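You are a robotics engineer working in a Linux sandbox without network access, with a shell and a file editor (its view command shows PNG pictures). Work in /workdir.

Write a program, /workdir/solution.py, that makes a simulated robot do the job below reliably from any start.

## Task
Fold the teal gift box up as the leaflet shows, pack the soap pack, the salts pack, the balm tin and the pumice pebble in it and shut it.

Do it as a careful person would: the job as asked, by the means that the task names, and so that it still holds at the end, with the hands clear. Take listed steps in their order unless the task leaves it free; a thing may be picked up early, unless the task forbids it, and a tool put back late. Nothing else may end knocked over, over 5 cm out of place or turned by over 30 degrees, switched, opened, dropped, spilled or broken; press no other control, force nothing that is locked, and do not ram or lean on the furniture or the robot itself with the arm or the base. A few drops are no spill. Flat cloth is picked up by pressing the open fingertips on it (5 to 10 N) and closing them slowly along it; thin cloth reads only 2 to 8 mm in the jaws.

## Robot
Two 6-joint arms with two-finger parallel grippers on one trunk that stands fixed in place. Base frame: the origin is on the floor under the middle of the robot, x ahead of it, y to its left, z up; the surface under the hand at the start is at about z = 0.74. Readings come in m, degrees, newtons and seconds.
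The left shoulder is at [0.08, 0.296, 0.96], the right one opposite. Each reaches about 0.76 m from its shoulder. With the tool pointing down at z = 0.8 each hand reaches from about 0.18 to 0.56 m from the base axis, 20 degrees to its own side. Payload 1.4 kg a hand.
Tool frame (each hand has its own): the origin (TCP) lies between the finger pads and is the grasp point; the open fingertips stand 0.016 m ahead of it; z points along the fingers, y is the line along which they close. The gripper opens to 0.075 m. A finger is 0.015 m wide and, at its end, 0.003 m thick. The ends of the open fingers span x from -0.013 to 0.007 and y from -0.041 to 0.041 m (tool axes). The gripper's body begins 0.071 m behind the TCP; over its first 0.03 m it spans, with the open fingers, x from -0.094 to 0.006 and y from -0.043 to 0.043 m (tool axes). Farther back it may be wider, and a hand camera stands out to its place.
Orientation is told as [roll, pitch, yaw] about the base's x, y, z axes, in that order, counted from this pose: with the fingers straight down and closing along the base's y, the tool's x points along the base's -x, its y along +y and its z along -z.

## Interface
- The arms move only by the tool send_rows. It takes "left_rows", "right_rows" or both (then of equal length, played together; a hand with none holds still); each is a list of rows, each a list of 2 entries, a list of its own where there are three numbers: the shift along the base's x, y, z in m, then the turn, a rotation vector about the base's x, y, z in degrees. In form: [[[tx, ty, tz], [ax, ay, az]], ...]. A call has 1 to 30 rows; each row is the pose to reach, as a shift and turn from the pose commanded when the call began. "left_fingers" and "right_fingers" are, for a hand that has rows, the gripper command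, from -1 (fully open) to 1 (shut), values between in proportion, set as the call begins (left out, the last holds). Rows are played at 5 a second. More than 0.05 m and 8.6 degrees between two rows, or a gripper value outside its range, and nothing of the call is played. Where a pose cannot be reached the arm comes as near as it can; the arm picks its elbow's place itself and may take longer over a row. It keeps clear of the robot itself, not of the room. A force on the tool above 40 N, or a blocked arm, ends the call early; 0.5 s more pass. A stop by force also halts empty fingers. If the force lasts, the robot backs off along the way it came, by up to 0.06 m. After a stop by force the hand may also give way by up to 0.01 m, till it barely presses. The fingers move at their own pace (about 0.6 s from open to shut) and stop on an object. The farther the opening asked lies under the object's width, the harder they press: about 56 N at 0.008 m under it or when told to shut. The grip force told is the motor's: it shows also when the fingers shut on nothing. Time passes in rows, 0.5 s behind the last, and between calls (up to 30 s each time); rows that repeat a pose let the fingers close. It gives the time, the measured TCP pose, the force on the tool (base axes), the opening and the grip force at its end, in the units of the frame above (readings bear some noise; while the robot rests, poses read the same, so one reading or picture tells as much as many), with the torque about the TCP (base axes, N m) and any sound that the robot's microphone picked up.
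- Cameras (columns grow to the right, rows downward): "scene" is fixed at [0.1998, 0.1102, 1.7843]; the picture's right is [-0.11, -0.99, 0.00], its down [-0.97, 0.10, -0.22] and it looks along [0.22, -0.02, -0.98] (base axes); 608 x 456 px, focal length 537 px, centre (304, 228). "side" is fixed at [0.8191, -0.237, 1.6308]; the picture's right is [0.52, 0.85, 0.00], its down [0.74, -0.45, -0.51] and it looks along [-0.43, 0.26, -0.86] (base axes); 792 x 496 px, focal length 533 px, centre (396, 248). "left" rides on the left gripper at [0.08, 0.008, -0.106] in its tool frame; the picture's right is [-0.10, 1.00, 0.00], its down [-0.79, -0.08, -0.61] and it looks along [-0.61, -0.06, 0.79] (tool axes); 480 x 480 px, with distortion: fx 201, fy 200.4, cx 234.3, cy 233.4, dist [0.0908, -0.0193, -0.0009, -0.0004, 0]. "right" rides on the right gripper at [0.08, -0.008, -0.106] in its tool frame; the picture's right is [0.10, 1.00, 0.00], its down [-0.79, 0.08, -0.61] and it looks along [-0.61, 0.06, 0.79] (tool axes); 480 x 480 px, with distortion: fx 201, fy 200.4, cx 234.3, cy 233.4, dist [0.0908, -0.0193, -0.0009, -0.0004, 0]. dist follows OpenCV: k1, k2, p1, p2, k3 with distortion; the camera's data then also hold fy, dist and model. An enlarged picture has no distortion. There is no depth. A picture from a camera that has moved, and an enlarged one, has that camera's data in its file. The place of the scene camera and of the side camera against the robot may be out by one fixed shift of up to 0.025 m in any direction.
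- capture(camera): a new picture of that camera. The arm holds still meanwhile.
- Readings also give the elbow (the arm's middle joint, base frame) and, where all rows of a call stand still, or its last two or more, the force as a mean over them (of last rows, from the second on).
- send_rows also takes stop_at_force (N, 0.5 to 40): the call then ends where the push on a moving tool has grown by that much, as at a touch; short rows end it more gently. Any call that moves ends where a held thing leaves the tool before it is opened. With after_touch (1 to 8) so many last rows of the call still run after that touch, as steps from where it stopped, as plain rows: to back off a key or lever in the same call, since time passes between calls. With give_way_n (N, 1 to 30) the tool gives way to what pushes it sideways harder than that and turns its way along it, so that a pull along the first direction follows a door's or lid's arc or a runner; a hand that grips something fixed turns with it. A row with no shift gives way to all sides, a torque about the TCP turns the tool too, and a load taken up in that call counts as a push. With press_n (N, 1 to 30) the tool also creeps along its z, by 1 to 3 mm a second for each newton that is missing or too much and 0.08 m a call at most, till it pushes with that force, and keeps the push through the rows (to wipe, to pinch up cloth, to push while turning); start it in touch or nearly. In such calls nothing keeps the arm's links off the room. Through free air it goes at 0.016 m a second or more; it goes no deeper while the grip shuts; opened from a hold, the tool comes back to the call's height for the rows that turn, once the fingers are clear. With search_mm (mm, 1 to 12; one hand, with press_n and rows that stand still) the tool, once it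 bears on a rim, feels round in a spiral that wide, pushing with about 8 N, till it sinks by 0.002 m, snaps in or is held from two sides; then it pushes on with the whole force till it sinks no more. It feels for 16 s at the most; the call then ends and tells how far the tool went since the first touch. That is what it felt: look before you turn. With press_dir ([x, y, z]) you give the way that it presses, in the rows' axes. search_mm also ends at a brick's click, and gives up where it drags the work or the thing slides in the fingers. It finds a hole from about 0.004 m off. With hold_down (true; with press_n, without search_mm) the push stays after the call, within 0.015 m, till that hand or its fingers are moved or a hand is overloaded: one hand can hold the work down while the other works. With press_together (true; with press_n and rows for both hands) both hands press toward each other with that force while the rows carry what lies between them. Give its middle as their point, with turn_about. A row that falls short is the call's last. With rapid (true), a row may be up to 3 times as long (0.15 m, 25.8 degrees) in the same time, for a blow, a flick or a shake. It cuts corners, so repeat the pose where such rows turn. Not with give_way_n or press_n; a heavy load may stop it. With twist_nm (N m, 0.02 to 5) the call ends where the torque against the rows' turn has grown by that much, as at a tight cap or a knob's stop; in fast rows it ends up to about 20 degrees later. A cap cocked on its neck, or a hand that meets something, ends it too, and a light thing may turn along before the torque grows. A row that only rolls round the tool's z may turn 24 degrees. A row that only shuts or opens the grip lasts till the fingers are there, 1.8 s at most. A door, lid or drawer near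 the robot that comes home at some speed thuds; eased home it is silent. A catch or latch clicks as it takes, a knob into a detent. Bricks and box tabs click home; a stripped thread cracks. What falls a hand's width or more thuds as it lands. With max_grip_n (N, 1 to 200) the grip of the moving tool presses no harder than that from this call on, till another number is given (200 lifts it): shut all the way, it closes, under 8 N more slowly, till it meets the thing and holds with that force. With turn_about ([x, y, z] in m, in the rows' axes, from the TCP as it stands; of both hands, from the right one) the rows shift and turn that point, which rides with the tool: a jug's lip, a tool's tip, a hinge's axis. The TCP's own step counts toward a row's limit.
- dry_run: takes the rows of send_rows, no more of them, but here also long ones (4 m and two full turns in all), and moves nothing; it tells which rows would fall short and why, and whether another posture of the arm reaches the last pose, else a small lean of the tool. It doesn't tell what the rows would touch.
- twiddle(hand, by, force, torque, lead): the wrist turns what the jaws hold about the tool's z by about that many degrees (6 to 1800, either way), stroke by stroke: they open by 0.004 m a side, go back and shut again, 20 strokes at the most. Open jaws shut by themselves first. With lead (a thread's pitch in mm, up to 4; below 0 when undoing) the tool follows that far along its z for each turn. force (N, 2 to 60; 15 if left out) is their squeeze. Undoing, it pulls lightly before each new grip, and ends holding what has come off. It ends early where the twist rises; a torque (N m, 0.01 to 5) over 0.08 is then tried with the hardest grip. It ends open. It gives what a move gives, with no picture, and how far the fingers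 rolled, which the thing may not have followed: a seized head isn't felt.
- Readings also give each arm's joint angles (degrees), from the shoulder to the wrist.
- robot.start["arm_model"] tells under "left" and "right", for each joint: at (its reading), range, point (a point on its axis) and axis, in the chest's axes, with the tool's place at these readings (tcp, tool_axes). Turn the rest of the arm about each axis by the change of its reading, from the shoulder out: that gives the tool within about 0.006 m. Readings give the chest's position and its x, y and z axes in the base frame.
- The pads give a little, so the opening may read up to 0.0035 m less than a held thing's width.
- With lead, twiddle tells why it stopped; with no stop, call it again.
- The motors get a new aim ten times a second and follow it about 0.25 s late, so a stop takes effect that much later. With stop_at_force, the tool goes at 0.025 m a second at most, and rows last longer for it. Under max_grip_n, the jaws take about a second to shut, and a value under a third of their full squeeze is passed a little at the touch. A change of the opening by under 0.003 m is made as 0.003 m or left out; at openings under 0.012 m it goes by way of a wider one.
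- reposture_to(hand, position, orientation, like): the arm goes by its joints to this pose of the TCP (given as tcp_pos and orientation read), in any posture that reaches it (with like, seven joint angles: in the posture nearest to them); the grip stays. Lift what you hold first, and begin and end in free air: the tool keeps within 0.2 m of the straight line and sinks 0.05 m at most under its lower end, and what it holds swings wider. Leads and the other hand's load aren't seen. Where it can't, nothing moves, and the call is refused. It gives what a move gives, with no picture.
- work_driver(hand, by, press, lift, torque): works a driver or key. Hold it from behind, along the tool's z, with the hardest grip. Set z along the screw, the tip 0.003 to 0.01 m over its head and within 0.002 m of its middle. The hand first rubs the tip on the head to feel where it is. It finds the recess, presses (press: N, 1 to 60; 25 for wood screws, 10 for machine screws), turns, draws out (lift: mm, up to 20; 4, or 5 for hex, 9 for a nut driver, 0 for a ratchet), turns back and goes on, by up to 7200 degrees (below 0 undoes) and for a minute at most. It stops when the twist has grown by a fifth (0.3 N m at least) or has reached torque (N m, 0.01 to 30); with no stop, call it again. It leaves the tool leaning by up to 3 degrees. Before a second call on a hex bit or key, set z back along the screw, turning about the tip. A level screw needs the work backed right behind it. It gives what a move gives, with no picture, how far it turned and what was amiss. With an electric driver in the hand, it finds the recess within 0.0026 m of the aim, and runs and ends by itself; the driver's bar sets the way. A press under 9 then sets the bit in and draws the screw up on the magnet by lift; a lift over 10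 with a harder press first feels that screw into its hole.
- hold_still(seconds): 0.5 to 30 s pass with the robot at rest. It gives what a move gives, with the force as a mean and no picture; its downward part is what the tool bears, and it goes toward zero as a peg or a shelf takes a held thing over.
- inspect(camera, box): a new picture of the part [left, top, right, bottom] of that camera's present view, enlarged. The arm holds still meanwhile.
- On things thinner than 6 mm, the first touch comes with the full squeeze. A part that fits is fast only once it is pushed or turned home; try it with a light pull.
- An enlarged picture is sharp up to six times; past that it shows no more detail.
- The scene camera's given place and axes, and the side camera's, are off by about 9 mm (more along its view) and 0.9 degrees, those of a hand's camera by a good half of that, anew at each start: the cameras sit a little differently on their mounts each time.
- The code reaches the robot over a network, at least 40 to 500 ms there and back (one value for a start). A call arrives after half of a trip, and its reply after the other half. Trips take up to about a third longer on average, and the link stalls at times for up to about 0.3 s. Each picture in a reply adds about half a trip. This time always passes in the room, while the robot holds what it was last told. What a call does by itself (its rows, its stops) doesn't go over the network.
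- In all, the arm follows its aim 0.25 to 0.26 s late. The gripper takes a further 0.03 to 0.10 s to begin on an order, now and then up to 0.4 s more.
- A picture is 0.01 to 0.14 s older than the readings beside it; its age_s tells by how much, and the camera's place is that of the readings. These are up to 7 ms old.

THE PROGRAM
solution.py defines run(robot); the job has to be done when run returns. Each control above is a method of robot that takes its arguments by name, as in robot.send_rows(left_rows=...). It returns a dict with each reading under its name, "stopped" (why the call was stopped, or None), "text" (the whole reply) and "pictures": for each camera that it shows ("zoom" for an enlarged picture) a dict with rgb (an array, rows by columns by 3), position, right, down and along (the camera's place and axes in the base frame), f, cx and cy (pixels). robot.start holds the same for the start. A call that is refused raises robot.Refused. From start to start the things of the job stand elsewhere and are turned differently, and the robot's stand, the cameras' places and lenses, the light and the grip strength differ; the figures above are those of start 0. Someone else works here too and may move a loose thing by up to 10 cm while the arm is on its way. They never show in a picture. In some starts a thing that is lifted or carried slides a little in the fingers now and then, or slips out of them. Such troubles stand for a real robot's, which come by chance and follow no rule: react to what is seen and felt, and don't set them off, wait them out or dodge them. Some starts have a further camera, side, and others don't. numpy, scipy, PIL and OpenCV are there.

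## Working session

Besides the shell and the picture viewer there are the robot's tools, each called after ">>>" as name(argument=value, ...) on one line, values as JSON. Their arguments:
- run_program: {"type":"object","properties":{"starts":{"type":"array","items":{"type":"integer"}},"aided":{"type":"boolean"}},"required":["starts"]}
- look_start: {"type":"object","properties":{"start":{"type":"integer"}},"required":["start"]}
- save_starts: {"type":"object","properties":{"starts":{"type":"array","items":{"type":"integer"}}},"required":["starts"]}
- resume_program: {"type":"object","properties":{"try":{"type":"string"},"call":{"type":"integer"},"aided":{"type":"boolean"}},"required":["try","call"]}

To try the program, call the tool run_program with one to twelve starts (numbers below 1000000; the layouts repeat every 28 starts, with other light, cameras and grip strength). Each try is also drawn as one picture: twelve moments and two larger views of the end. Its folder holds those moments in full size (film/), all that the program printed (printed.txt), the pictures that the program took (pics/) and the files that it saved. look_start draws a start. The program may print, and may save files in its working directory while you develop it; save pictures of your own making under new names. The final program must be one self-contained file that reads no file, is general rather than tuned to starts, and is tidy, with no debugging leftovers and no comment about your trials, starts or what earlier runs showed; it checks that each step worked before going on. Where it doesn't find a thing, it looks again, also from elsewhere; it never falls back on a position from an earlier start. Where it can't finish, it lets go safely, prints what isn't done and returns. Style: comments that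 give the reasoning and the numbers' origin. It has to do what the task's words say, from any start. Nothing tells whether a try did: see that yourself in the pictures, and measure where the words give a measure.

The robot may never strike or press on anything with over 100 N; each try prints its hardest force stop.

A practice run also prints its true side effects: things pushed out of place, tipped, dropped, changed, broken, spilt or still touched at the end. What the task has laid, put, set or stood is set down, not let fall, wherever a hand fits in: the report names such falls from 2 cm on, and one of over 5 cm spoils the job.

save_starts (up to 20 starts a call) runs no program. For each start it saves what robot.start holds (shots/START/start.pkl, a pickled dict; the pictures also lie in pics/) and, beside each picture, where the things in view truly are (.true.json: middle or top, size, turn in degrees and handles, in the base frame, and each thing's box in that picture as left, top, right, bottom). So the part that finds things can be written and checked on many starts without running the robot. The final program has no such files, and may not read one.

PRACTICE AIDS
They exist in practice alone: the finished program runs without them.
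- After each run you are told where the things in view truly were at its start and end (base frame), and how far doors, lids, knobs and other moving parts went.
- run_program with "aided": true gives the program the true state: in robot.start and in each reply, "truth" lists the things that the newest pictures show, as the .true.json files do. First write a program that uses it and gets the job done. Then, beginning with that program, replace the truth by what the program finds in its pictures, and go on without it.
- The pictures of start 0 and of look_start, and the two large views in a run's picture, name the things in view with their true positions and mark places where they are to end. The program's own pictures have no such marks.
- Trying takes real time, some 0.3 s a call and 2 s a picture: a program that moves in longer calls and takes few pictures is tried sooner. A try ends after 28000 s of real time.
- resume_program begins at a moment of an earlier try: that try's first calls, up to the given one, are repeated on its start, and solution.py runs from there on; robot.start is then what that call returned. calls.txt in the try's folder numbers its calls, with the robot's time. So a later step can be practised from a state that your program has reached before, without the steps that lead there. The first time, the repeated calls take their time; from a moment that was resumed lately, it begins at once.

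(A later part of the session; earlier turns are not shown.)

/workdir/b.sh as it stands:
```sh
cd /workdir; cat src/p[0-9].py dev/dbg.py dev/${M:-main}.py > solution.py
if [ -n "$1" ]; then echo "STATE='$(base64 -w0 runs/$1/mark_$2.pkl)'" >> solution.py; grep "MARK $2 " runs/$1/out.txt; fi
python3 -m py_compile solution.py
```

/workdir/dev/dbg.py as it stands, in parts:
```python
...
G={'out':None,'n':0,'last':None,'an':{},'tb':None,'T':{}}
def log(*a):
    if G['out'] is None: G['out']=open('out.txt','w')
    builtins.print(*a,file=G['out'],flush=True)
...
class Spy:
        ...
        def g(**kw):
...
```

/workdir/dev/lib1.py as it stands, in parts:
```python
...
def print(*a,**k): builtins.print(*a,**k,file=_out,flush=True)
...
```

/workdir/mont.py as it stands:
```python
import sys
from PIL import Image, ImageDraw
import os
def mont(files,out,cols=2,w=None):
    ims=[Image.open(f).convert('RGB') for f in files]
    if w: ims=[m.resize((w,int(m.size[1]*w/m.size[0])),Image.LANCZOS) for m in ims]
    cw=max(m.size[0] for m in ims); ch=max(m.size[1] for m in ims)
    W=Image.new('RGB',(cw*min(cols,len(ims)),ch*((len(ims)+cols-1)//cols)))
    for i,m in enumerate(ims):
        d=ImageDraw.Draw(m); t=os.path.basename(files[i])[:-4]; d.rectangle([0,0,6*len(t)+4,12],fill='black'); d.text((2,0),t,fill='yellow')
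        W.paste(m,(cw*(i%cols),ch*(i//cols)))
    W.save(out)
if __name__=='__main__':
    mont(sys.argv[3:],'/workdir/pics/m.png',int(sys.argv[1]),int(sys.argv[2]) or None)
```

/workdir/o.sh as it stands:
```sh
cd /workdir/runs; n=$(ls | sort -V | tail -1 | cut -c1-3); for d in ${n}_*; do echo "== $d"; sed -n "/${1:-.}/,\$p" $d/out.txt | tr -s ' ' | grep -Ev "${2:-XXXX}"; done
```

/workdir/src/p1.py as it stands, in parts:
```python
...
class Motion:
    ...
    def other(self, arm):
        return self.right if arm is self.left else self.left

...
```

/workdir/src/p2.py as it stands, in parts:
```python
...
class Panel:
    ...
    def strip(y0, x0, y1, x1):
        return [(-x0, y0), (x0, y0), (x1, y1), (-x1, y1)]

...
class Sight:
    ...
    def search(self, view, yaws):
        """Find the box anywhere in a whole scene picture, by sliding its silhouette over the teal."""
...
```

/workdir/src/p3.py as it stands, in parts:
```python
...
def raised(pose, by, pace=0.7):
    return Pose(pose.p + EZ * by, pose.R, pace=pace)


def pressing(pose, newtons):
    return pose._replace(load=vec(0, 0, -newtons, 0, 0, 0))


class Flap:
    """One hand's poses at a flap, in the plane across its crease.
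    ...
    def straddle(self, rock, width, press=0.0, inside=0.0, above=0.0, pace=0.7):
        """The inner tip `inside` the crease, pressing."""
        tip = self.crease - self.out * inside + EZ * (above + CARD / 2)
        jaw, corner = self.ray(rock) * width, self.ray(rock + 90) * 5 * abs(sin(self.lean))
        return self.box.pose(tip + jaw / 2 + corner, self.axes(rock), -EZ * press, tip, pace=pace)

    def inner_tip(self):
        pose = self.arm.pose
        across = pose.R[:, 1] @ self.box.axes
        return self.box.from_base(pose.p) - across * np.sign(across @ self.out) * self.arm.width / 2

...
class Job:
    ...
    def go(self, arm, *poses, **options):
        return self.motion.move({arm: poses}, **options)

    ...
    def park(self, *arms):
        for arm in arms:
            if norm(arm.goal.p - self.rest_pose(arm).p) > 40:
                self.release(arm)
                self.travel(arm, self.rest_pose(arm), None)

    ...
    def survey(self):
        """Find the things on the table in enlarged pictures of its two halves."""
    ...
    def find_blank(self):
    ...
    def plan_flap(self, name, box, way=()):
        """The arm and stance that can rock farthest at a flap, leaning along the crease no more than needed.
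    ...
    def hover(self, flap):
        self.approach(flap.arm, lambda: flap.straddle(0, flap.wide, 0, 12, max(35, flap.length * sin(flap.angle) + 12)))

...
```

>>> run_program(starts=[0,5,15,16], aided=true)

```text
start 0: the program ran to its end; ended at 462 s after 221 calls; force stops 0; side effects: gift box is still touched; picture: runs/049_start0/film.png
truly, at the start (base frame, m): teal gift box middle [0.386, 0.062, 0.741], turned -159.0 degrees; soap pack middle [0.326, 0.433, 0.751], turned -120.0 degrees; teal gift box inside top [0.387, 0.061, 0.743], turned -159.0 degrees; salts pack middle [0.531, -0.302, 0.751], turned -141.0 degrees; balm tin middle [0.316, -0.292, 0.75], turned 1.0 degrees; pumice pebble middle [0.446, 0.416, 0.751], turned 67.0 degrees; teal gift box inner wall middle [0.325, 0.221, 0.741], turned to 0.0 degrees (shut 90.0, open 0.0); teal gift box right back ear middle [0.311, -0.091, 0.741], turned to 0.0 degrees (shut 90.0, open 0.0); teal gift box wall top middle [0.335, 0.196, 0.741], turned to -0.0 degrees (shut 90.0, open 0.0); teal gift box front wall middle [0.344, 0.17, 0.741], turned to -0.0 degrees (shut 90.0, open 0.0); teal gift box right lid wing middle [0.361, -0.194, 0.741], turned to 0.0 degrees (shut 90.0, open 0.0); teal gift box back wall middle [0.428, -0.046, 0.741], turned to -0.0 degrees (shut 90.0, open 0.0); teal gift box right side middle [0.269, 0.017, 0.741], turned to 0.0 degrees (shut 90.0, open 0.0); teal gift box left front ear middle [0.461, 0.217, 0.741], turned to -0.0 degrees (shut 90.0, open 0.0); teal gift box right front ear middle [0.227, 0.126, 0.741], turned to -0.0 degrees (shut 90.0, open 0.0); teal gift box lid middle [0.468, -0.149, 0.741], turned to 0.0 degrees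 (shut 90.0, open 0.0)
truly, at the end (base frame, m): teal gift box middle [0.398, 0.077, 0.741], turned -173.0 degrees; soap pack middle [0.326, 0.433, 0.751], turned -120.0 degrees; teal gift box inside top [0.399, 0.075, 0.743], turned -173.0 degrees; salts pack middle [0.535, -0.311, 0.751], turned -154.0 degrees; balm tin middle [0.312, -0.294, 0.75], turned 4.0 degrees; pumice pebble middle [0.446, 0.416, 0.751], turned 67.0 degrees; teal gift box inner wall middle [0.383, 0.194, 0.811], turned to 22.3 degrees (shut 90.0, open 0.0); teal gift box back wall middle [0.413, -0.038, 0.741], turned to 0.0 degrees (shut 90.0, open 0.0); teal gift box right back ear middle [0.326, -0.027, 0.773], turned to 76.7 degrees (shut 90.0, open 0.0); teal gift box right side middle [0.289, 0.063, 0.764], turned to 69.3 degrees (shut 90.0, open 0.0); teal gift box wall top middle [0.383, 0.196, 0.784], turned to 19.6 degrees (shut 90.0, open 0.0); teal gift box left back ear middle [0.496, -0.007, 0.773], turned to 72.9 degrees (shut 90.0, open 0.0); teal gift box front wall middle [0.385, 0.182, 0.761], turned to 54.9 degrees (shut 90.0, open 0.0); teal gift box right front ear middle [0.303, 0.162, 0.774], turned to 73.9 degrees (shut 90.0, open 0.0); teal gift box left side middle [0.507, 0.091, 0.764], turned to 69.8 degrees (shut 90.0, open 0.0); teal gift box left front ear middle [0.469, 0.182, 0.774], turned to 76.2 degrees (shut 90.0, open 0.0)
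truly, parts that move: teal gift box inner wall turns from 90 (shut) to 0 (open) degrees: 0 at the start, 0 to 46.3 on the way, 22.3 at the end; teal gift box right back ear turns from 90 (shut) to 0 (open) degrees: 0 at the start, 0 to 145.7 on the way, 76.7 at the end; teal gift box wall top turns from 90 (shut) to 0 (open) degrees: -0 at the start, -0 to 38.9 on the way, 19.6 at the end; teal gift box front wall turns from 90 (shut) to 0 (open) degrees: -0 at the start, -1.6 to 96.8 on the way, 54.9 at the end; teal gift box right lid wing turns from 90 (shut) to 0 (open) degrees: 0 at the start, 0 to 0.2 on the way, 0.2 at the end; teal gift box back wall turns from 90 (shut) to 0 (open) degrees: -0 at the start, -3 to 1 on the way, 0 at the end; teal gift box right side turns from 90 (shut) to 0 (open) degrees: 0 at the start, 0 to 131.5 on the way, 69.3 at the end; teal gift box left front ear turns from 90 (shut) to 0 (open) degrees: -0 at the start, -0.6 to 144.6 on the way, 76.2 at the end

start 5: the program ran to its end; ended at 451 s after 241 calls; force stops 1, the hardest at 41 N; side effects: gift box is still touched; picture: runs/049_start5/film.png
truly, at the start (base frame, m): teal gift box middle [0.491, 0.063, 0.741], turned 160.0 degrees; soap pack middle [0.351, 0.33, 0.751], turned -59.0 degrees; teal gift box inside top [0.49, 0.061, 0.743], turned 160.0 degrees; salts pack middle [0.509, -0.359, 0.751], turned -1.0 degrees; balm tin middle [0.416, -0.412, 0.75], turned 127.0 degrees; pumice pebble middle [0.503, 0.363, 0.751], turned -136.0 degrees; teal gift box right lid wing middle [0.305, -0.114, 0.741], turned to 0.0 degrees (shut 90.0, open 0.0); teal gift box lid middle [0.415, -0.15, 0.741], turned to 0.0 degrees (shut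 90.0, open 0.0); teal gift box right back ear middle [0.334, -0.003, 0.741], turned to 0.0 degrees (shut 90.0, open 0.0); teal gift box lid flap middle [0.379, -0.25, 0.741], turned to 0.0 degrees (shut 90.0, open 0.0); teal gift box right side middle [0.373, 0.105, 0.741], turned to 0.0 degrees (shut 90.0, open 0.0); teal gift box back wall middle [0.452, -0.046, 0.741], turned to -0.0 degrees (shut 90.0, open 0.0); teal gift box right front ear middle [0.412, 0.216, 0.741], turned to -0.0 degrees (shut 90.0, open 0.0); teal gift box left lid wing middle [0.523, -0.192, 0.741], turned to 0.0 degrees (shut 90.0, open 0.0); teal gift box front wall middle [0.53, 0.172, 0.741], turned to -0.0 degrees (shut 90.0, open 0.0); teal gift box left back ear middle [0.57, -0.088, 0.741], turned to 0.0 degrees (shut 90.0, open 0.0)
truly, at the end (base frame, m): teal gift box middle [0.42, 0.07, 0.741], turned 157.0 degrees; soap pack middle [0.351, 0.33, 0.751], turned -59.0 degrees; teal gift box inside top [0.419, 0.068, 0.743], turned 157.0 degrees; salts pack middle [0.509, -0.359, 0.751], turned -1.0 degrees; balm tin middle [0.416, -0.412, 0.75], turned 127.0 degrees; pumice pebble middle [0.503, 0.363, 0.751], turned -136.0 degrees; teal gift box inner wall middle [0.467, 0.181, 0.81], turned to 36.4 degrees (shut 90.0, open 0.0); teal gift box back wall middle [0.375, -0.037, 0.741], turned to 0.0 degrees (shut 90.0, open 0.0); teal gift box right back ear middle [0.305, 0.018, 0.773], turned to 81.4 degrees (shut 90.0, open 0.0); teal gift box right side middle [0.318, 0.113, 0.764], turned to 68.8 degrees (shut 90.0, open 0.0); teal gift box wall top middle [0.467, 0.181, 0.784], turned to 2.1 degrees (shut 90.0, open 0.0); teal gift box front wall middle [0.461, 0.167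, 0.761], turned to 55.5 degrees (shut 90.0, open 0.0); teal gift box left back ear middle [0.463, -0.052, 0.774], turned to 76.0 degrees (shut 90.0, open 0.0); teal gift box right front ear middle [0.38, 0.19, 0.774], turned to 76.0 degrees (shut 90.0, open 0.0); teal gift box left side middle [0.522, 0.026, 0.764], turned to 66.6 degrees (shut 90.0, open 0.0); teal gift box left front ear middle [0.535, 0.124, 0.775], turned to 76.4 degrees (shut 90.0, open 0.0)
truly, parts that move: teal gift box right lid wing turns from 90 (shut) to 0 (open) degrees: 0 at the start, 0 to 0.2 on the way, 0.2 at the end; teal gift box lid turns from 90 (shut) to 0 (open) degrees: 0 at the start, -0.4 to 2.4 on the way, -0 at the end; teal gift box right back ear turns from 90 (shut) to 0 (open) degrees: 0 at the start, -1.1 to 155.1 on the way, 81.4 at the end; teal gift box lid flap turns from 90 (shut) to 0 (open) degrees: 0 at the start, 0 to 88.4 on the way, 48.5 at the end; teal gift box right side turns from 90 (shut) to 0 (open) degrees: 0 at the start, 0 to 130.9 on the way, 68.8 at the end; teal gift box back wall turns from 90 (shut) to 0 (open) degrees: -0 at the start, -2.8 to 0.6 on the way, 0 at the end; teal gift box right front ear turns from 90 (shut) to 0 (open) degrees: -0 at the start, -1.7 to 143.7 on the way, 76 at the end; teal gift box left lid wing turns from 90 (shut) to 0 (open) degrees: 0 at the start, 0 to 0.1 on the way, 0.1 at the end

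start 15: the program ran to its end; ended at 595 s after 281 calls; force stops 1, the hardest at 47 N; side effects: none; picture: runs/049_start15/film.png
truly, at the start (base frame, m): teal gift box middle [0.51, 0.094, 0.741], turned -163.0 degrees; soap pack middle [0.426, 0.345, 0.751], turned 59.0 degrees; teal gift box inside top [0.511, 0.092, 0.743], turned -163.0 degrees; salts pack middle [0.568, -0.415, 0.751], turned 105.0 degrees; balm tin middle [0.445, -0.423, 0.75], turned -173.0 degrees; pumice pebble middle [0.581, 0.342, 0.751], turned -160.0 degrees; teal gift box inner wall middle [0.46, 0.256, 0.741], turned to 0.0 degrees (shut 90.0, open 0.0); teal gift box right front ear middle [0.356, 0.169, 0.741], turned to -0.0 degrees (shut 90.0, open 0.0); teal gift box wall top middle [0.468, 0.23, 0.741], turned to -0.0 degrees (shut 90.0, open 0.0); teal gift box front wall middle [0.476, 0.204, 0.741], turned to -0.0 degrees (shut 90.0, open 0.0); teal gift box right lid wing middle [0.468, -0.16, 0.741], turned to 0.0 degrees (shut 90.0, open 0.0)
truly, at the end (base frame, m): teal gift box middle [0.442, 0.118, 0.742], turned 173.0 degrees; soap pack middle [0.429, 0.358, 0.751], turned 64.0 degrees; teal gift box inside top [0.442, 0.116, 0.743], turned 173.0 degrees; salts pack middle [0.568, -0.415, 0.751], turned 105.0 degrees; balm tin middle [0.445, -0.423, 0.75], turned -173.0 degrees; pumice pebble middle [0.581, 0.342, 0.751], turned -160.0 degrees; teal gift box wall top middle [0.46, 0.26, 0.742], turned to 0.7 degrees (shut 90.0, open 0.0); teal gift box front wall middle [0.457, 0.233, 0.742], turned to -0.0 degrees (shut 90.0, open 0.0); teal gift box inner wall middle [0.463, 0.287, 0.742], turned to 0.3 degrees (shut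 90.0, open 0.0); teal gift box right front ear middle [0.371, 0.223, 0.774], turned to 76.3 degrees (shut 90.0, open 0.0); teal gift box left front ear middle [0.537, 0.203, 0.774], turned to 75.1 degrees (shut 90.0, open 0.0); teal gift box right side middle [0.333, 0.132, 0.764], turned to 69.4 degrees (shut 90.0, open 0.0); teal gift box left side middle [0.551, 0.104, 0.764], turned to 69.2 degrees (shut 90.0, open 0.0); teal gift box right back ear middle [0.346, 0.038, 0.773], turned to 82.5 degrees (shut 90.0, open 0.0); teal gift box left back ear middle [0.515, 0.012, 0.773], turned to 73.8 degrees (shut 90.0, open 0.0); teal gift box back wall middle [0.427, 0.003, 0.742], turned to -0.0 degrees (shut 90.0, open 0.0)
truly, parts that move: teal gift box inner wall turns from 90 (shut) to 0 (open) degrees: 0 at the start, 0 to 0.7 on the way, 0.3 at the end; teal gift box right front ear turns from 90 (shut) to 0 (open) degrees: -0 at the start, -0.2 to 144.8 on the way, 76.3 at the end; teal gift box wall top turns from 90 (shut) to 0 (open) degrees: -0 at the start, -0 to 0.9 on the way, 0.7 at the end; teal gift box front wall turns from 90 (shut) to 0 (open) degrees: -0 at the start, -1.6 to 0.9 on the way, -0 at the end; teal gift box right lid wing turns from 90 (shut) to 0 (open) degrees: 0 at the start, 0 to 0.2 on the way, 0.2 at the end; teal gift box right back ear turns from 90 (shut) to 0 (open) degrees: 0 at the start, -0.5 to 155.8 on the way, 82.5 at the end; teal gift box right side turns from 90 (shut) to 0 (open) degrees: 0 at the start, 0 to 130.2 on the way, 69.4 at the end; teal gift box left front ear turns from 90 (shut) to 0 (open) degrees: -0 at the start, -0.4 to 143 on the way, 75.1 at the end

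start 16: the program ran to its end; ended at 442 s after 209 calls; force stops 0; side effects: gift box is still touched; picture: runs/049_start16/film.png
truly, at the start (base frame, m): teal gift box middle [0.427, 0.098, 0.741], turned 172.0 degrees; soap pack middle [0.433, 0.443, 0.751], turned -97.0 degrees; teal gift box inside top [0.427, 0.097, 0.743], turned 172.0 degrees; salts pack middle [0.536, -0.265, 0.751], turned 126.0 degrees; balm tin middle [0.386, -0.313, 0.75], turned -168.0 degrees; pumice pebble middle [0.523, 0.4, 0.751], turned -26.0 degrees; teal gift box right front ear middle [0.318, 0.231, 0.741], turned to -0.0 degrees (shut 90.0, open 0.0); teal gift box right lid wing middle [0.282, -0.114, 0.741], turned to 0.0 degrees (shut 90.0, open 0.0); teal gift box lid middle [0.398, -0.126, 0.741], turned to 0.0 degrees (shut 90.0, open 0.0); teal gift box right back ear middle [0.288, 0.0, 0.741], turned to 0.0 degrees (shut 90.0, open 0.0); teal gift box back wall middle [0.412, -0.017, 0.741], turned to -0.0 degrees (shut 90.0, open 0.0); teal gift box right side middle [0.303, 0.115, 0.741], turned to 0.0 degrees (shut 90.0, open 0.0); teal gift box front wall middle [0.442, 0.213, 0.741], turned to -0.0 degrees (shut 90.0, open 0.0); teal gift box wall top middle [0.446, 0.24, 0.741], turned to -0.0 degrees (shut 90.0, open 0.0); teal gift box inner wall middle [0.449, 0.267, 0.741], turned to 0.0 degrees (shut 90.0, open 0.0); teal gift box lid flap middle [0.384, -0.231, 0.741], turned to 0.0 degrees (shut 90.0, open 0.0)
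truly, at the end (base frame, m): teal gift box middle [0.419, 0.134, 0.741], turned -170.0 degrees; soap pack middle [0.433, 0.443, 0.751], turned -97.0 degrees; teal gift box inside top [0.419, 0.132, 0.743], turned -170.0 degrees; salts pack middle [0.536, -0.287, 0.751], turned 129.0 degrees; balm tin middle [0.386, -0.313, 0.75], turned -168.0 degrees; pumice pebble middle [0.523, 0.4, 0.751], turned -26.0 degrees; teal gift box right side middle [0.295, 0.112, 0.742], turned to 0.5 degrees (shut 90.0, open 0.0); teal gift box back wall middle [0.439, 0.02, 0.745], turned to 7.8 degrees (shut 90.0, open 0.0); teal gift box front wall middle [0.398, 0.248, 0.742], turned to 0.1 degrees (shut 90.0, open 0.0); teal gift box right back ear middle [0.316, -0.002, 0.742], turned to 1.2 degrees (shut 90.0, open 0.0); teal gift box lid flap middle [0.475, -0.175, 0.788], turned to 74.0 degrees (shut 90.0, open 0.0); teal gift box right front ear middle [0.274, 0.227, 0.742], turned to 0.1 degrees (shut 90.0, open 0.0); teal gift box wall top middle [0.393, 0.275, 0.742], turned to 0.0 degrees (shut 90.0, open 0.0); teal gift box left side middle [0.542, 0.156, 0.742], turned to 0.3 degrees (shut 90.0, open 0.0); teal gift box right lid wing middle [0.351, -0.109, 0.772], turned to 48.1 degrees (shut 90.0, open 0.0); teal gift box lid middle [0.459, -0.088, 0.758], turned to -1.0 degrees (shut 90.0, open 0.0)
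truly, parts that move: teal gift box right front ear turns from 90 (shut) to 0 (open) degrees: -0 at the start, -0 to 0.1 on the way, 0.1 at the end; teal gift box right lid wing turns from 90 (shut) to 0 (open) degrees: 0 at the start, 0 to 105.4 on the way, 48.1 at the end; teal gift box lid turns from 90 (shut) to 0 (open) degrees: 0 at the start, -3.3 to 8.8 on the way, -1 at the end; teal gift box right back ear turns from 90 (shut) to 0 (open) degrees: 0 at the start, 0 to 2 on the way, 1.2 at the end; teal gift box back wall turns from 90 (shut) to 0 (open) degrees: -0 at the start, -0 to 79.3 on the way, 7.8 at the end; teal gift box right side turns from 90 (shut) to 0 (open) degrees: 0 at the start, 0 to 0.6 on the way, 0.5 at the end; teal gift box front wall turns from 90 (shut) to 0 (open) degrees: -0 at the start, -0 to 0.1 on the way, 0.1 at the end; teal gift box wall top turns from 90 (shut) to 0 (open) degrees: -0 at the start, -0 to -0 on the way, 0 at the end
```

```bash
cd /workdir; ./o.sh . 'lost|down|pinch|rock|things|edge' | cut -c1-140
```

```text
== 049_start0
MARK a 16 T30
16 flap far side left c[101.5 0. ] f[-0. 1.] lean 0 0..60 
45 grasp w2 g56 t-1 I(-2 35) fs89/33
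46 over w2 g56 t42 I(-28 22) fs132/33
51 free B[ 5 -3 0] fs70/70
MARK b 51 T106
51 flap near side left c[-101.5 50. ] f[0. 1.] lean 0 0..50 
80 grasp w2 g56 t-5 I(-21 35) ns83/38
81 over w2 g56 t42 I(-28 26) ns132/38
86 free B[ 6 -3 0] ns69/69
MARK c 86 T183
86 ear far front ear left [1, 0] top 146 
96 grip l p[105 132 32] e[3 0 0] w2.2 g56 F[ 8 -7 0] B[ 6 -3 0] bw-3/-0 l2/-0 fs88/69 ns?/69
100 over l p[78 50 34] e[ 0 -2 2] w2.2 g56 F[ 5 -4 -1] B[ 6 -4 1] fs90/69 ffe145/-0 ns69/69
105 ear B[ 6 -2 0] fs69/69 ffe76/78
105 ear near front ear left [1, 0] top 88 
115 grip l p[-103 133 33] e[1 1 1] w2.2 g56 F[-4 4 0] B[ 5 -3 0] fs?/69 ffe?/78 ns84/69
119 over l p[-58 91 37] e[2 1 1] w2.2 g56 F[-3 4 2] B[ 5 -2 0] fs69/69 ffe76/78 nfe88/0
124 ear B[ 6 -3 0] ns69/69 nfe44/45
124 ear near front ear left [-1, 0] top 146 
130 grip l p[-85 107 33] e[-2 -2 -1] w1.9 g56 F[-5 3 1] B[5 2 4] ns84/69 nfe50/46
131 over l p[-86 68 33] e[1 5 0] w1.9 g56 F[-2 6 1] B[-5 -6 -7] nfe138/46
136 ear B[ 6 -3 0] ns69/70 nfe73/79
MARK d 136 T292
136 ear far back ear right [1, -30] top 147 
 >> 141 right hand out of reach, : row 23 (row 23: the arm can't take that pose from this posture; short by 0.01 m and
146 grip r p[ 101 -132 31] e[-2 0 -1] w1.9 g56 F[16 1 -2] B[ 5 -3 0] fs87/69 ns?/70 nfe73/74
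150 over r p[ 78 -50 38] e[0 1 5] w1.9 g56 F[-11 -9 0] B[18 13 -8] fbe139/-0 ns69/70 nfe?/74
155 ear B[ 4 -3 0] fs70/71 fbe73/73
155 ear near back ear left [-1, 0] top 147 
164 grip l p[-103 -116 31] e[ 1 2 -1] w1.9 g56 F[-7 10 2] B[ 3 -4 0] ffe?/78 ns85/69 nfe73/75
168 over l p[-88 -59 36] e[0 4 3] w2.2 g56 F[ 4 -5 0] B[3 4 1] ns86/69 nbe146/-0
173 ear B[ 5 -3 0] fs70/70 ffe76/78 ns67/68 nbe77/72
MARK e 173 T370
173 flap inner wall left c[ 0. 146.5] f[-1. -0.] lean -12 0..60 
196 flap inner wall left c[-15. 146.5] f[-1. -0.] lean 0 0..0 wt12/0 iw?/26 fs70/71
201 grasp w2 g56 t-2 I(-3 38) fw4/0 wt38/0 iw46/27 ns67/67
202 front up l p[-13 92 85] e[ 2 10 -9] w1.9 g56 F[-7 10 -5] B[ 5 -2 -1] fw75/0 wt17/0 iw18/27 fs67/71 ffe83/77 nfe82/74
208 rest l p[ -3 173 106] e[5 0 1] w42.0 g0 F[ 7 -2 -1] B[ 4 -3 0] fw37/42 iw21/34 fs67/68 ffe76/77 nfe73/74
210 swept l p[-11 83 64] e[-6 0 16] w42.0 g0 F[-1 1 10] B[ 4 -3 0] fw86/42 wt35/0 iw40/34 fs69/68 ffe108/77 ns68/66 nfe109/74
212 r1 l p[-10 67 56] e[ -5 -12 20] w30.2 g1 F[ 0 -1 13] B[ 4 -3 0] fw97/42 fs75/68 ffe126/77 ns75/66 nfe128/74
213 r2 l p[-10 63 55] e[ -5 -21 29] w18.5 g2 F[-2 -5 17] B[ 4 -3 0] 
215 r3 l p[-8 65 54] e[ -3 -23 32] w0.0 g38 F[ 0 -5 20] B[ 4 -3 0] wt38/0 ffe128/77
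216 r4 l p[-12 67 47] e[ -7 -21 27] w0.0 g38 F[-2 -4 33] B[ 4 -3 0] fs77/68 ns77/66
220 r5 l p[ -9 66 121] e[3 0 4] w40.1 g0 F[ 1 1 -3] B[ 4 -3 0] fw55/42 wt20/0 iw22/34 fs70/68 ffe77/77 ns69/66 nfe74/74
MARK f 221 T462
== 049_start15
MARK a 15 T26
15 flap lid flap right c[ -40. -312.6] f[-1. 0.] lean 12 0..60 
44 grasp w2 g50 t-1 I(-1 30) lf88/36
46 carried [419.6 42.4 -6.5] to [406 50 -6] B[-11 2 1] lf88/88
48 carried [411.4 47.7 -6.8] to [406 50 -6] B[-10 2 1] 
50 carried [407.4 50.9 -6.2] to [406 50 -6] B[-10 2 0] 
54 free B[-11 2 0] lf51/51
55 flap far side left c[101.5 50. ] f[ 0. -1.] lean 0 0..60 
 >> 76 row 13 (left): 47 N 
90 grasp w2 g50 t-5 I(-11 7) fs84/44
91 over w2 g50 t40 I(-11 2) fs129/44
96 free B[-12 2 0] fs69/70
MARK b 96 T189
97 flap lid flap right c[ 0. -312.6] f[-1. 0.] lean 0 0..55 lf51/51 fs?/70
102 grasp w2 g50 t0 I(4 18) l2/0 lf87/51 fs69/70
104 carried [415.2 43.3 -12.4] to [420 50 -13] B[-12 2 0] lf86/88
106 carried [420.4 49.9 -13.1] to [420 50 -13] B[-12 2 0] 
110 free B[-12 2 0] lf51/51
110 flap near side right c[-101.5 50. ] f[-0. -1.] lean -36 -20..55 
123 grasp w2 g50 t-1 I(-8 11) ns88/56
124 over w2 g50 t42 I(-15 3) ns130/56
129 free B[-12 2 0] ns71/71
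MARK c 129 T255
129 flap lid flap right c[ -40. -312.6] f[-1. 0.] lean 0 -20..55 
134 grasp w2 g50 t-0 I(-4 20) lf87/51
136 carried [409. 50.7 -6.1] to [406 50 -6] B[-12 2 0] lf86/88
140 free B[-11 2 0] lf51/51 ns70/71
140 ear far front ear left [1, 0] top 146 
149 grip l p[101 136 31] e[-2 4 -1] w2.1 g50 F[14 -2 -1] B[-13 2 0] bw-3/0 fs87/69 ns?/71
153 over l p[76 52 33] e[-2 0 0] w2.1 g51 F[ 8 -3 -2] B[-4 3 3] lf?/51 ffe143/-0 ns70/71
158 ear B[-12 3 1] fs69/70 ffe76/77
158 ear near front ear left [-1, 0] top 146 
168 grip l p[-105 120 31] e[ 0 2 -1] w2.1 g50 F[-4 0 0] B[-12 3 1] lf51/51 fs?/70 ffe?/77 ns85/71
172 over l p[-85 63 35] e[2 0 2] w2.1 g50 F[ 5 -3 -3] B[-12 5 -1] lf?/51 fs69/70 ffe75/77 nfe145/-0
177 ear B[-12 3 0] ns70/71 nfe77/82
MARK d 177 T353
177 ear far back ear right [1, -15] top 147 
186 grip r p[ 101 -138 27] e[-2 -6 -5] w2.1 g50 F[12 6 -1] B[-12 3 0] fs87/70 ns?/71 nfe77/79
190 over r p[ 76 -57 32] e[-2 -6 -1] w2.1 g50 F[-12 -11 0] B[ 2 -3 -6] fbe141/-0 ns70/71 nfe?/79
195 ear B[-12 3 1] fs69/70 fbe74/74 nfe?/80
195 ear near back ear left [-1, 0] top 157 
204 grip l p[-106 -118 32] e[-2 0 0] w2.1 g50 F[-8 6 0] B[-12 3 1] lf51/51 fs69/71 ffe?/77 ns85/71 nfe77/79
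208 over l p[-91 -59 33] e[2 2 0] w2.1 g50 F[ 7 -4 -2] B[-9 5 1] lf?/51 nbe156/-0
213 ear B[-12 3 0] fs69/70 ffe75/78 ns70/70 nfe77/80 nbe83/86
MARK e 213 T429
213 flap inner wall left c[ 0. 146.5] f[-1. -0.] lean -12 0..60 
GIVEUP the inner wall does not come up from the table
== 049_start16
MARK a 16 T32
16 flap lid flap right c[ -40. -312.6] f[-1. 0.] lean 0 0..50 
40 flap lid flap right c[ -30. -312.6] f[-1. 0.] lean 24 0..0 lf?/29
45 grasp w2 g58 t-0 I(-1 30) lf89/30
46 lifted r p[ -24 -104 252] e[ 6 -5 -2] w2.0 g57 F[ -5 -10 -8] B[11 -7 1] bw79/0 l9/0 lf6/30
52 free B[10 -5 1] bw4/0 lf46/45
54 lowered {'lid': -1.3, 'back wall': 3.8} 
MARK x 54 T118
55 flap far wing right c[ 97. -220.] f[ 0. -1.] lean 0 0..60 
108 grasp w2 g58 t-0 I(1 18) fW90/28
109 over w2 g59 t39 I(-17 13) fW128/28
114 free B[10 -5 1] fW68/67
115 set w75 g0 t23 I(-50 -3) fW67/67
116 flat w35 g4 t27 I(-46 -2) fW60/67
121 flattened B[10 -5 1] fW68/69
121 flap lid flap right c[ 0. -312.6] f[-1. 0.] lean 0 0..45 
126 grasp w2 g58 t-1 I(-3 19) lf87/45
128 carried [404.1 92. 0.6] to [406 85 0] B[ 9 -5 0] lf85/70
132 free B[ 9 -5 0] bw5/0 lf47/49
132 flap near wing right c[ -97. -260.] f[-0. -1.] lean 0 0..40 
161 grasp w6 g58 t-1 I(-8 20) nW46/31
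162 over w3 g58 t39 I(-22 29) nW105/31
167 free B[10 -5 0] nW56/55
168 set w74 g0 t25 I(-44 -3) 
169 flat w46 g2 t30 I(-38 -2) nW43/55
174 flattened B[10 -5 0] nW48/48
174 flap lid flap right c[ -40. -312.6] f[-1. 0.] lean 0 0..55 
179 grasp w2 g58 t-0 I(-3 15) lf89/48
180 over w2 g58 t38 I(-17 5) lf129/48
185 free B[10 -4 0] bw3/0 lf68/70 nW48/46
186 set w74 g0 t24 I(-51 -4) 
187 flat w48 g0 t27 I(-51 -4) lf106/70
192 flattened B[ 9 -4 0] bw6/0 lf80/86 fW67/69
MARK y 192 T401
198 flap lid flap right c[ -30. -312.6] f[-1. 0.] lean 24 0..0 lf?/86 fW?/70 nW?/45
203 grasp w2 g58 t-0 I(0 13) bw4/0 lf88/86 nW48/43
204 lifted r p[ -32 -196 199] e[-2 0 -7] w2.0 g58 F[-7 -8 -4] B[11 -5 1] bw57/0 l7/0 lf52/86
208 end r p[ -33 -298 164] e[ 0 -2 7] w60.1 g0 F[ 0 0 -2] B[11 -6 0] bw8/0 lf74/86
== 049_start5
MARK a 16 T28
16 flap lid flap right c[ -40. -312.6] f[-1. 0.] lean 0 0..45 
46 grasp w2 g55 t-2 I(-10 30) lf86/32
48 carried [409.5 58. -6.2] to [406 50 -6] B[3 0 0] l2/0 lf86/70
52 free B[2 1 0] lf46/46
53 flap far side left c[101.5 50. ] f[ 0. -1.] lean 0 0..60 
 >> 75 row 13 (left): 41 N 
89 grasp w2 g55 t-6 I(-18 4) fs83/40
90 over w2 g54 t37 I(-19 0) fs124/40
95 free B[ 2 -1 0] lf?/46 fs66/67
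MARK b 95 T180
96 flap lid flap right c[ -40. -312.6] f[-1. 0.] lean 0 0..60 lf46/46 fs?/67
101 grasp w2 g55 t-1 I(1 18) lf88/46 fs66/67
103 carried [390.6 49.2 -12.4] to [392 50 -13] B[2 0 0] lf87/88
107 free B[ 2 -1 0] lf49/48
107 flap near side right c[-101.5 0. ] f[-0. -1.] lean -24 -10..55 
120 grasp w2 g51 t-1 I(-6 18) ns87/37
121 over w2 g51 t42 I(-16 11) ns131/37
126 free B[2 1 0] ns69/69
MARK c 126 T238
126 ear far front ear left [1, 0] top 146 
135 grip l p[104 134 38] e[1 2 6] w2.1 g55 F[13 -3 -1] B[1 1 0] bw-3/0 lf49/49 fs87/66 ns?/69
139 over l p[79 53 38] e[1 1 5] w2.1 g55 F[ 5 0 -2] B[ 3 0 -1] lf?/49 fs90/66 ffe146/-0 ns68/69
144 ear B[2 0 0] fs66/66 ffe76/77
144 ear near front ear left [-1, 0] top 146 
154 grip l p[-101 121 32] e[3 3 0] w2.1 g55 F[-5 1 2] B[ 3 0 -1] lf48/50 fs?/67 ffe?/78 ns84/69
158 over l p[-84 62 37] e[ 4 -2 3] w2.1 g55 F[ 7 -2 -2] B[-2 4 -1] lf?/50 fs66/67 ffe76/78 nfe144/0
163 ear B[ 2 1 -1] ns68/69 nfe76/82
MARK d 163 T313
163 ear far back ear right [1, 0] top 157 
172 grip r p[ 99 -142 22] e[ -3 -10 -10] w2.1 g55 F[10 8 -3] B[-1 0 -1] lf?/49 fs86/67 ns?/69 nfe76/77
176 over r p[ 83 -51 27] e[-3 -3 -6] w2.1 g55 F[10 8 -3] B[ 25 4 -13] fbe143/-0 ns68/69 nfe?/77
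181 ear B[1 1 0] fs67/67 fbe76/77
181 ear near back ear left [-1, -15] top 157 
190 grip l p[-106 -118 31] e[-2 1 -1] w2.1 g55 F[-6 2 1] B[-2 3 1] lf48/49 ffe?/78 fbe76/75 ns85/69 nfe76/77
194 over l p[-91 -55 35] e[2 6 2] w2.1 g55 F[ 6 -4 -1] B[-1 3 1] lf?/49 nbe155/-0
199 ear B[2 0 0] ffe76/78 ns66/68 nbe82/86
MARK e 199 T383
199 flap inner wall left c[ 0. 146.5] f[-1. -0.] lean -12 0..60 
216 flap inner wall left c[-15. 146.5] f[-1. -0.] lean 0 0..0 iw?/26 ns66/67
221 grasp w2 g55 t-1 I(-1 35) fw3/0 wt13/0 iw73/25
222 front up l p[-18 94 86] e[-3 12 -5] w2.1 g55 F[-13 4 -3] B[ 4 3 -1] fw75/0 wt3/0 iw32/25 ffe82/78 nfe82/77
228 rest l p[-12 179 103] e[-7 6 -2] w42.0 g0 F[-11 -4 -2] B[2 2 0] fw36/35 iw36/38 ffe76/78 nfe76/77
230 swept l p[-6 84 67] e[-1 1 19] w42.0 g0 F[ 3 0 11] B[2 2 0] fw86/35 wt10/0 iw66/38 ffe104/78 nfe104/77
232 r1 l p[-6 69 59] e[ -1 -10 23] w30.2 g2 F[ 1 0 13] B[2 2 0] fw96/35 fs70/66 ffe121/78 ns71/66 nfe120/77
233 r2 l p[-7 63 57] e[ -2 -21 31] w18.7 g3 F[ 4 -5 18] B[2 2 0] fw98/35 fs72/66 ffe125/78 nfe124/77
235 r3 l p[-6 66 56] e[ -1 -22 34] w0.0 g42 F[ 4 -5 18] B[2 2 0] fw97/35 wt11/0
236 r4 l p[-8 65 50] e[ -3 -23 30] w0.0 g43 F[-3 -5 30] B[2 2 0] fw98/35 fs74/66 ns74/66 nfe126/77
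240 r5 l p[ -9 70 122] e[-1 5 2] w39.9 g0 F[-1 1 -2] B[2 2 0] fw56/35 wt2/0 iw36/38 fs67/66 ffe77/78 ns69/66 nfe76/77
MARK f 241 T450
```

```bash
cd /workdir; ls runs/049_start0/s*.jpg runs/049_start16/s*.jpg | xargs -n1 basename | tr '\n' ' '; python3 mont.py 3 420 $(ls runs/049_start0/s2*.jpg | head -4) $(ls runs/049_start16/s1*.jpg | head -2); sed -n '/MARK e/,$p' runs/049_start15/out.txt | head -12 | cut -c1-100; sed -n '/flap far wing/,/grasp/p' runs/049_start16/out.txt | cut -c1-80 | grep -v lost
```

```text
s202.jpg s208.jpg s210.jpg s213.jpg s216.jpg s220.jpg s046.jpg s116.jpg s169.jpg s187.jpg s204.jpg s208.jpg MARK e 213 T429
213 flap inner wall left c[  0.  146.5] f[-1. -0.] lean -12 0..60 
217 down w71 g0 t-2 I(-20 -1) nfe77/79 nbe83/83
218 pinch -3.5 slid 3 w65 g8 t-2 I(-17 -1) 
219 pinch -4.7 slid 14 w55 g10 t-2 I(-6 -1) 
220 rock w34 g0 t53 I(-11 0) 
226 down w71 g0 t-2 I(-17 -3) nbe83/82
227 pinch -3.8 slid 4 w63 g11 t-2 I(-13 -5) 
228 rock w34 g0 t52 I(-18 -1) 
234 down w70 g0 t-2 I(-18 -5) fbe74/73
235 pinch -3.6 slid 4 w64 g10 t-2 I(-14 -6) 
236 rock w34 g0 t52 I(-19 -2) 
55 flap far wing right c[  97. -220.] f[ 0. -1.] lean 0 0..60 
59 down w66 g0 t-3 I(-21 -8) 
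60 pinch -3.5 slid 3 w59 g12 t-3 I(-18 -8) 
61 rock w38 g0 t18 I(-18 -7) fW4/-0
67 down w66 g0 t-2 I(-19 -9) fW4/3
68 pinch -1.9 slid 0 w56 g17 t-3 I(-19 -9) 
69 pinch -4.7 slid 15 w43 g12 t-4 I(-4 -9) fW5/3
75 down w66 g0 t-3 I(-26 -10) 
76 pinch -1.8 slid 2 w62 g15 t-3 I(-24 -11) 
77 pinch -4.9 slid 22 w43 g4 t-4 I(-4 -11) 
83 down w66 g0 t-3 I(-30 -7) fW-0/5
84 pinch -1.6 slid 21 w43 g7 t-1 I(-10 -10) 
85 rock w27 g0 t52 I(-13 -12) fW3/5
91 down w66 g0 t-3 I(-16 -10) fW3/-0
92 pinch -4.0 slid 5 w57 g11 t-3 I(-12 -12) 
93 rock w54 g9 t19 I(-16 -10) fW35/-0
99 down w67 g0 t0 I(-18 -6) fW14/11
100 pinch 0.0 slid 2 w54 g9 t-1 I(-16 -6) 
101 rock w36 g3 t55 I(-7 -5) fW60/11
108 grasp w2 g58 t-0 I(1 18) fW90/28
```

View /workdir/pics/m.png

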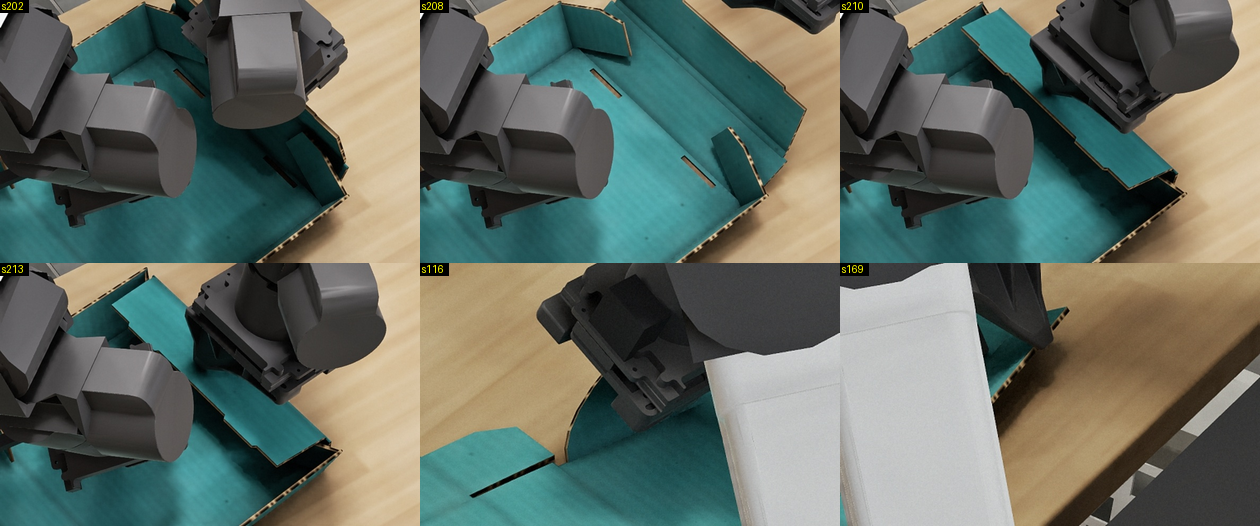

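```bash
cd /workdir && cat > dev/st.py <<'E'
import re,sys,glob
for d in sorted(glob.glob('/workdir/runs/%s*'%sys.argv[1])):
    o=''; A={}
    for l in open(d+'/out.txt'):
        for k,v in re.findall(r' ([a-zA-Z]+)(-?\d+)/',l): A[k]=v
        if m:=re.match(r'\d+ flap (\w+ \w+) (\w).*lean (-?\d+) (\S+)',l):
            ab=''.join(w[0] for w in m[1].split()).replace('fw','fW').replace('nw','nW'); head='\n%s %s %s%s %s'%(d[-2:],ab,m[2],m[3],m[4])
        elif m:=re.search(r'down w\d+ g\S+ t(\S+) I\((\S+) (\S+)\)',l): o+=head+'\n   %s I%s,%s'%(A.get(ab,0),m[2],m[3]); head=''
        elif m:=re.search(r'pinch (\S+) slid (\S+) w(\d+) g(\S+) t(\S+)',l): o+=' [%s s%s w%s g%s]'%(m[1],m[2],m[3],m[4])
        elif m:=re.search(r'rock w(\d+) g(\S+) t(\S+) I\((\S+)',l): o+=' w%s t%s I%s =>%s'%(m[1],m[3],m[4],A.get(ab,0))
        elif '>>' in l and 'lost' not in l: o+=' !'+l.split(':')[-1].strip()[:8]
    print(o[1:])
E
python3 dev/st.py 049 | cut -c1-110 | awk '!/^ /{printf "\n%s:",$0; next}{sub(/^ +/,""); printf " | %s",$0}'
```

```text
t0 fs l0 0..60: | 0 I-20,-2 [-3.5 s11 w60 g10] w40 t18 I-9 =>0 | 0 I-14,-6 [-3.4 s5 w63 g11] w60 t18 I-14 =>30 | 9 I-15,-6 [0.0 s1 w63 g16] w43 t53 I-6 =>63
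t0 ns l0 0..50: | 0 I-16,-1 [-3.5 s12 w56 g12] w40 t20 I-4 =>5 | 5 I-17,-2 [-0.3 s1 w65 g12] w43 t48 I-6 =>51 | 23 I-17,-3 [0.0 s1 w59 g8] w41 t48 I-8 =>73 !the arm 
t0 iw l-12 0..60: | 0 I-16,-2 [-3.5 s6 w59 g9] w32 t55 I-3 =>6 | 6 I-20,-2 [0.0 s1 w63 g6] w46 t53 I-11 =>34
15 lf r12 0..60: | 0 I-8,-3 [-3.5 s6 w52 g7] w46 t20 I-5 =>28 | 10 I-10,-1 [0.0 s2 w51 g8] w25 t54 I-1 =>18 | 18 I-9,-2 [0.0 s2 w45 g7] w36 t54 I-5 =>68
15 fs l0 0..60: | 0 I-21,1 [-3.5 s18 w51 g6] | 0 I-20,-2 [-3.3 s15 w54 g10] w38 t20 I-8 =>8 | 8 I-16,-3 [0.0 s-2 w60 g13] !47 N w37 t49 I-4 =>20 | 20 I-17,-0 [0.0 s8 w52 g2] w39 t52 I-1 =>80
15 ns r-36 -20..55: | 0 I-20,-1 [-20.0 s1 w63 g9] w33 t52 I-18 =>110
15 iw l-12 0..60: | 0 I-20,-1 [-3.5 s3 w65 g8] [-4.7 s14 w55 g10] w34 t53 I-11 =>0 | 0 I-17,-3 [-3.8 s4 w63 g11] w34 t52 I-18 =>0 | 0 I-18,-5 [-3.6 s4 w64 g10] w34 t52 I-19 =>0 | 0 I-17,-1 [-3.6 s4 w63 g11] w34 t52 I-18 =>0 | 0 I-17,-2 [-3.9 s4 w64 g9] w31 t51 I-19 =>0 | 0 I-18,-6 [-3.3 s3 w64 g10] w30 t51 I-19 =>0 | 0 I-19,-1 [-3.5 s8 w61 g8] w32 t52 I-16 =>0 | 0 I-18,-2 [-3.5 s4 w64 g8] w31 t51 I-19 =>0
16 lf r0 0..50: | 0 I-13,-2 [-3.5 s5 w54 g9] w51 t20 I-10 =>32 | 12 I-13,-2 [0.0 s1 w54 g8] w35 t49 I-4 =>60
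16 fW r0 0..60: | 0 I-21,-8 [-3.5 s3 w59 g12] w38 t18 I-18 =>4 | 4 I-19,-9 [-1.9 s0 w56 g17] [-4.7 s15 w43 g12] | 5 I-26,-10 [-1.8 s2 w62 g15] [-4.9 s22 w43 g4] | -0 I-30,-7 [-1.6 s21 w43 g7] w27 t52 I-13 =>3 | 3 I-16,-10 [-4.0 s5 w57 g11] w54 t19 I-16 =>35 | 14 I-18,-6 [0.0 s2 w54 g9] w36 t55 I-7 =>60
16 nW r0 0..40: | 0 I-12,-6 [-3.5 s5 w54 g12] w52 t21 I-11 =>32 | 12 I-15,-3 [0.0 s1 w55 g5] w28 t38 I-7 =>21 | 21 I-15,-4 [0.0 s2 w52 g9] w35 t38 I-7 =>57
t5 lf r0 0..45: | 0 I-16,0 [-3.5 s3 w58 g11] w36 t19 I-14 =>3 | 3 I-18,-1 [-1.7 s1 w59 g16] [-4.7 s11 w48 g12] w46 t19 I-10 =>27 | 8 I-17,-1 [-0.7 s0 w58 g13] w42 t42 I-15 =>70
t5 fs l0 0..60: | 0 I-20,-1 [-3.5 s16 w55 g9] w37 t19 I-9 =>0 | 0 I-16,-4 [-2.6 s3 w63 g12] w48 t20 I-16 =>10 | 10 I-18,-6 [0.0 s0 w63 g15] !41 N w39 t48 I-0 =>24 | 24 I-17,-3 [0.0 s5 w57 g6] w41 t51 I-2 =>77
t5 ns r-24 -10..55: | 0 I-21,1 [-10.0 s2 w65 g6] w42 t53 I-8 =>71
t5 iw l-12 0..60: | 0 I-21,-3 [-3.5 s2 w67 g12] [-4.7 s17 w52 g7] w45 t54 I-8 =>56
```

```bash
cd /workdir; cat > dev/m5.py <<'E'
def main(j):
    j.find_blank(); j.survey()
    for name in('lid flap','inner wall','far wing','near wing'):
        f=j.plan_flap(name,j.box)[1]
        if f is None or f.dip: continue
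        if name=='inner wall' and f.arm is j.left: f=Flap(j.box,name,j.left,0,-1,-12)
        a=f.arm; j.park(j.motion.other(a)); o=''
        for r0 in(-3,-4.5,-6,-7.5,-9):
            j.hover(f); P=20; L=f.length; s=f.straddle(r0,f.wide,P,f.INSIDE)
            j.go(a,raised(s,10),raised(s,0,.15),s,width=f.wide); l=f.inner_tip()
            j.go(a,*[f.straddle(r0+r,L+18,P,18) for r in np.linspace(0,6,14)],width=L+2,squeeze=5)
            o+=' | %.1f s%.0f w%+.0f g%.0f a%.0f'%(r0,(f.inner_tip()-l)@f.out,a.width-L,G['last'][a.name+'_gripper_force'],G['an'].get(name,-9))
            j.go(a,*[f.straddle(r0+r,L+16,P,16) for r in (6,6,6)],f.straddle(1,L+16,P,16),f.straddle(4,L+16,P,16),width=L-12,squeeze=12)
            o+=' > w%+.0f a%.0f'%(a.width-L,G['an'].get(name,-9))
            j.go(a,pressing(a.goal,3)); j.go(a,raised(a.goal,0),width=f.wide,wait=1)
        log(name,a.name[0],f.lean,o)
E
M=m5 ./b.sh
```

```text
(no output)
```

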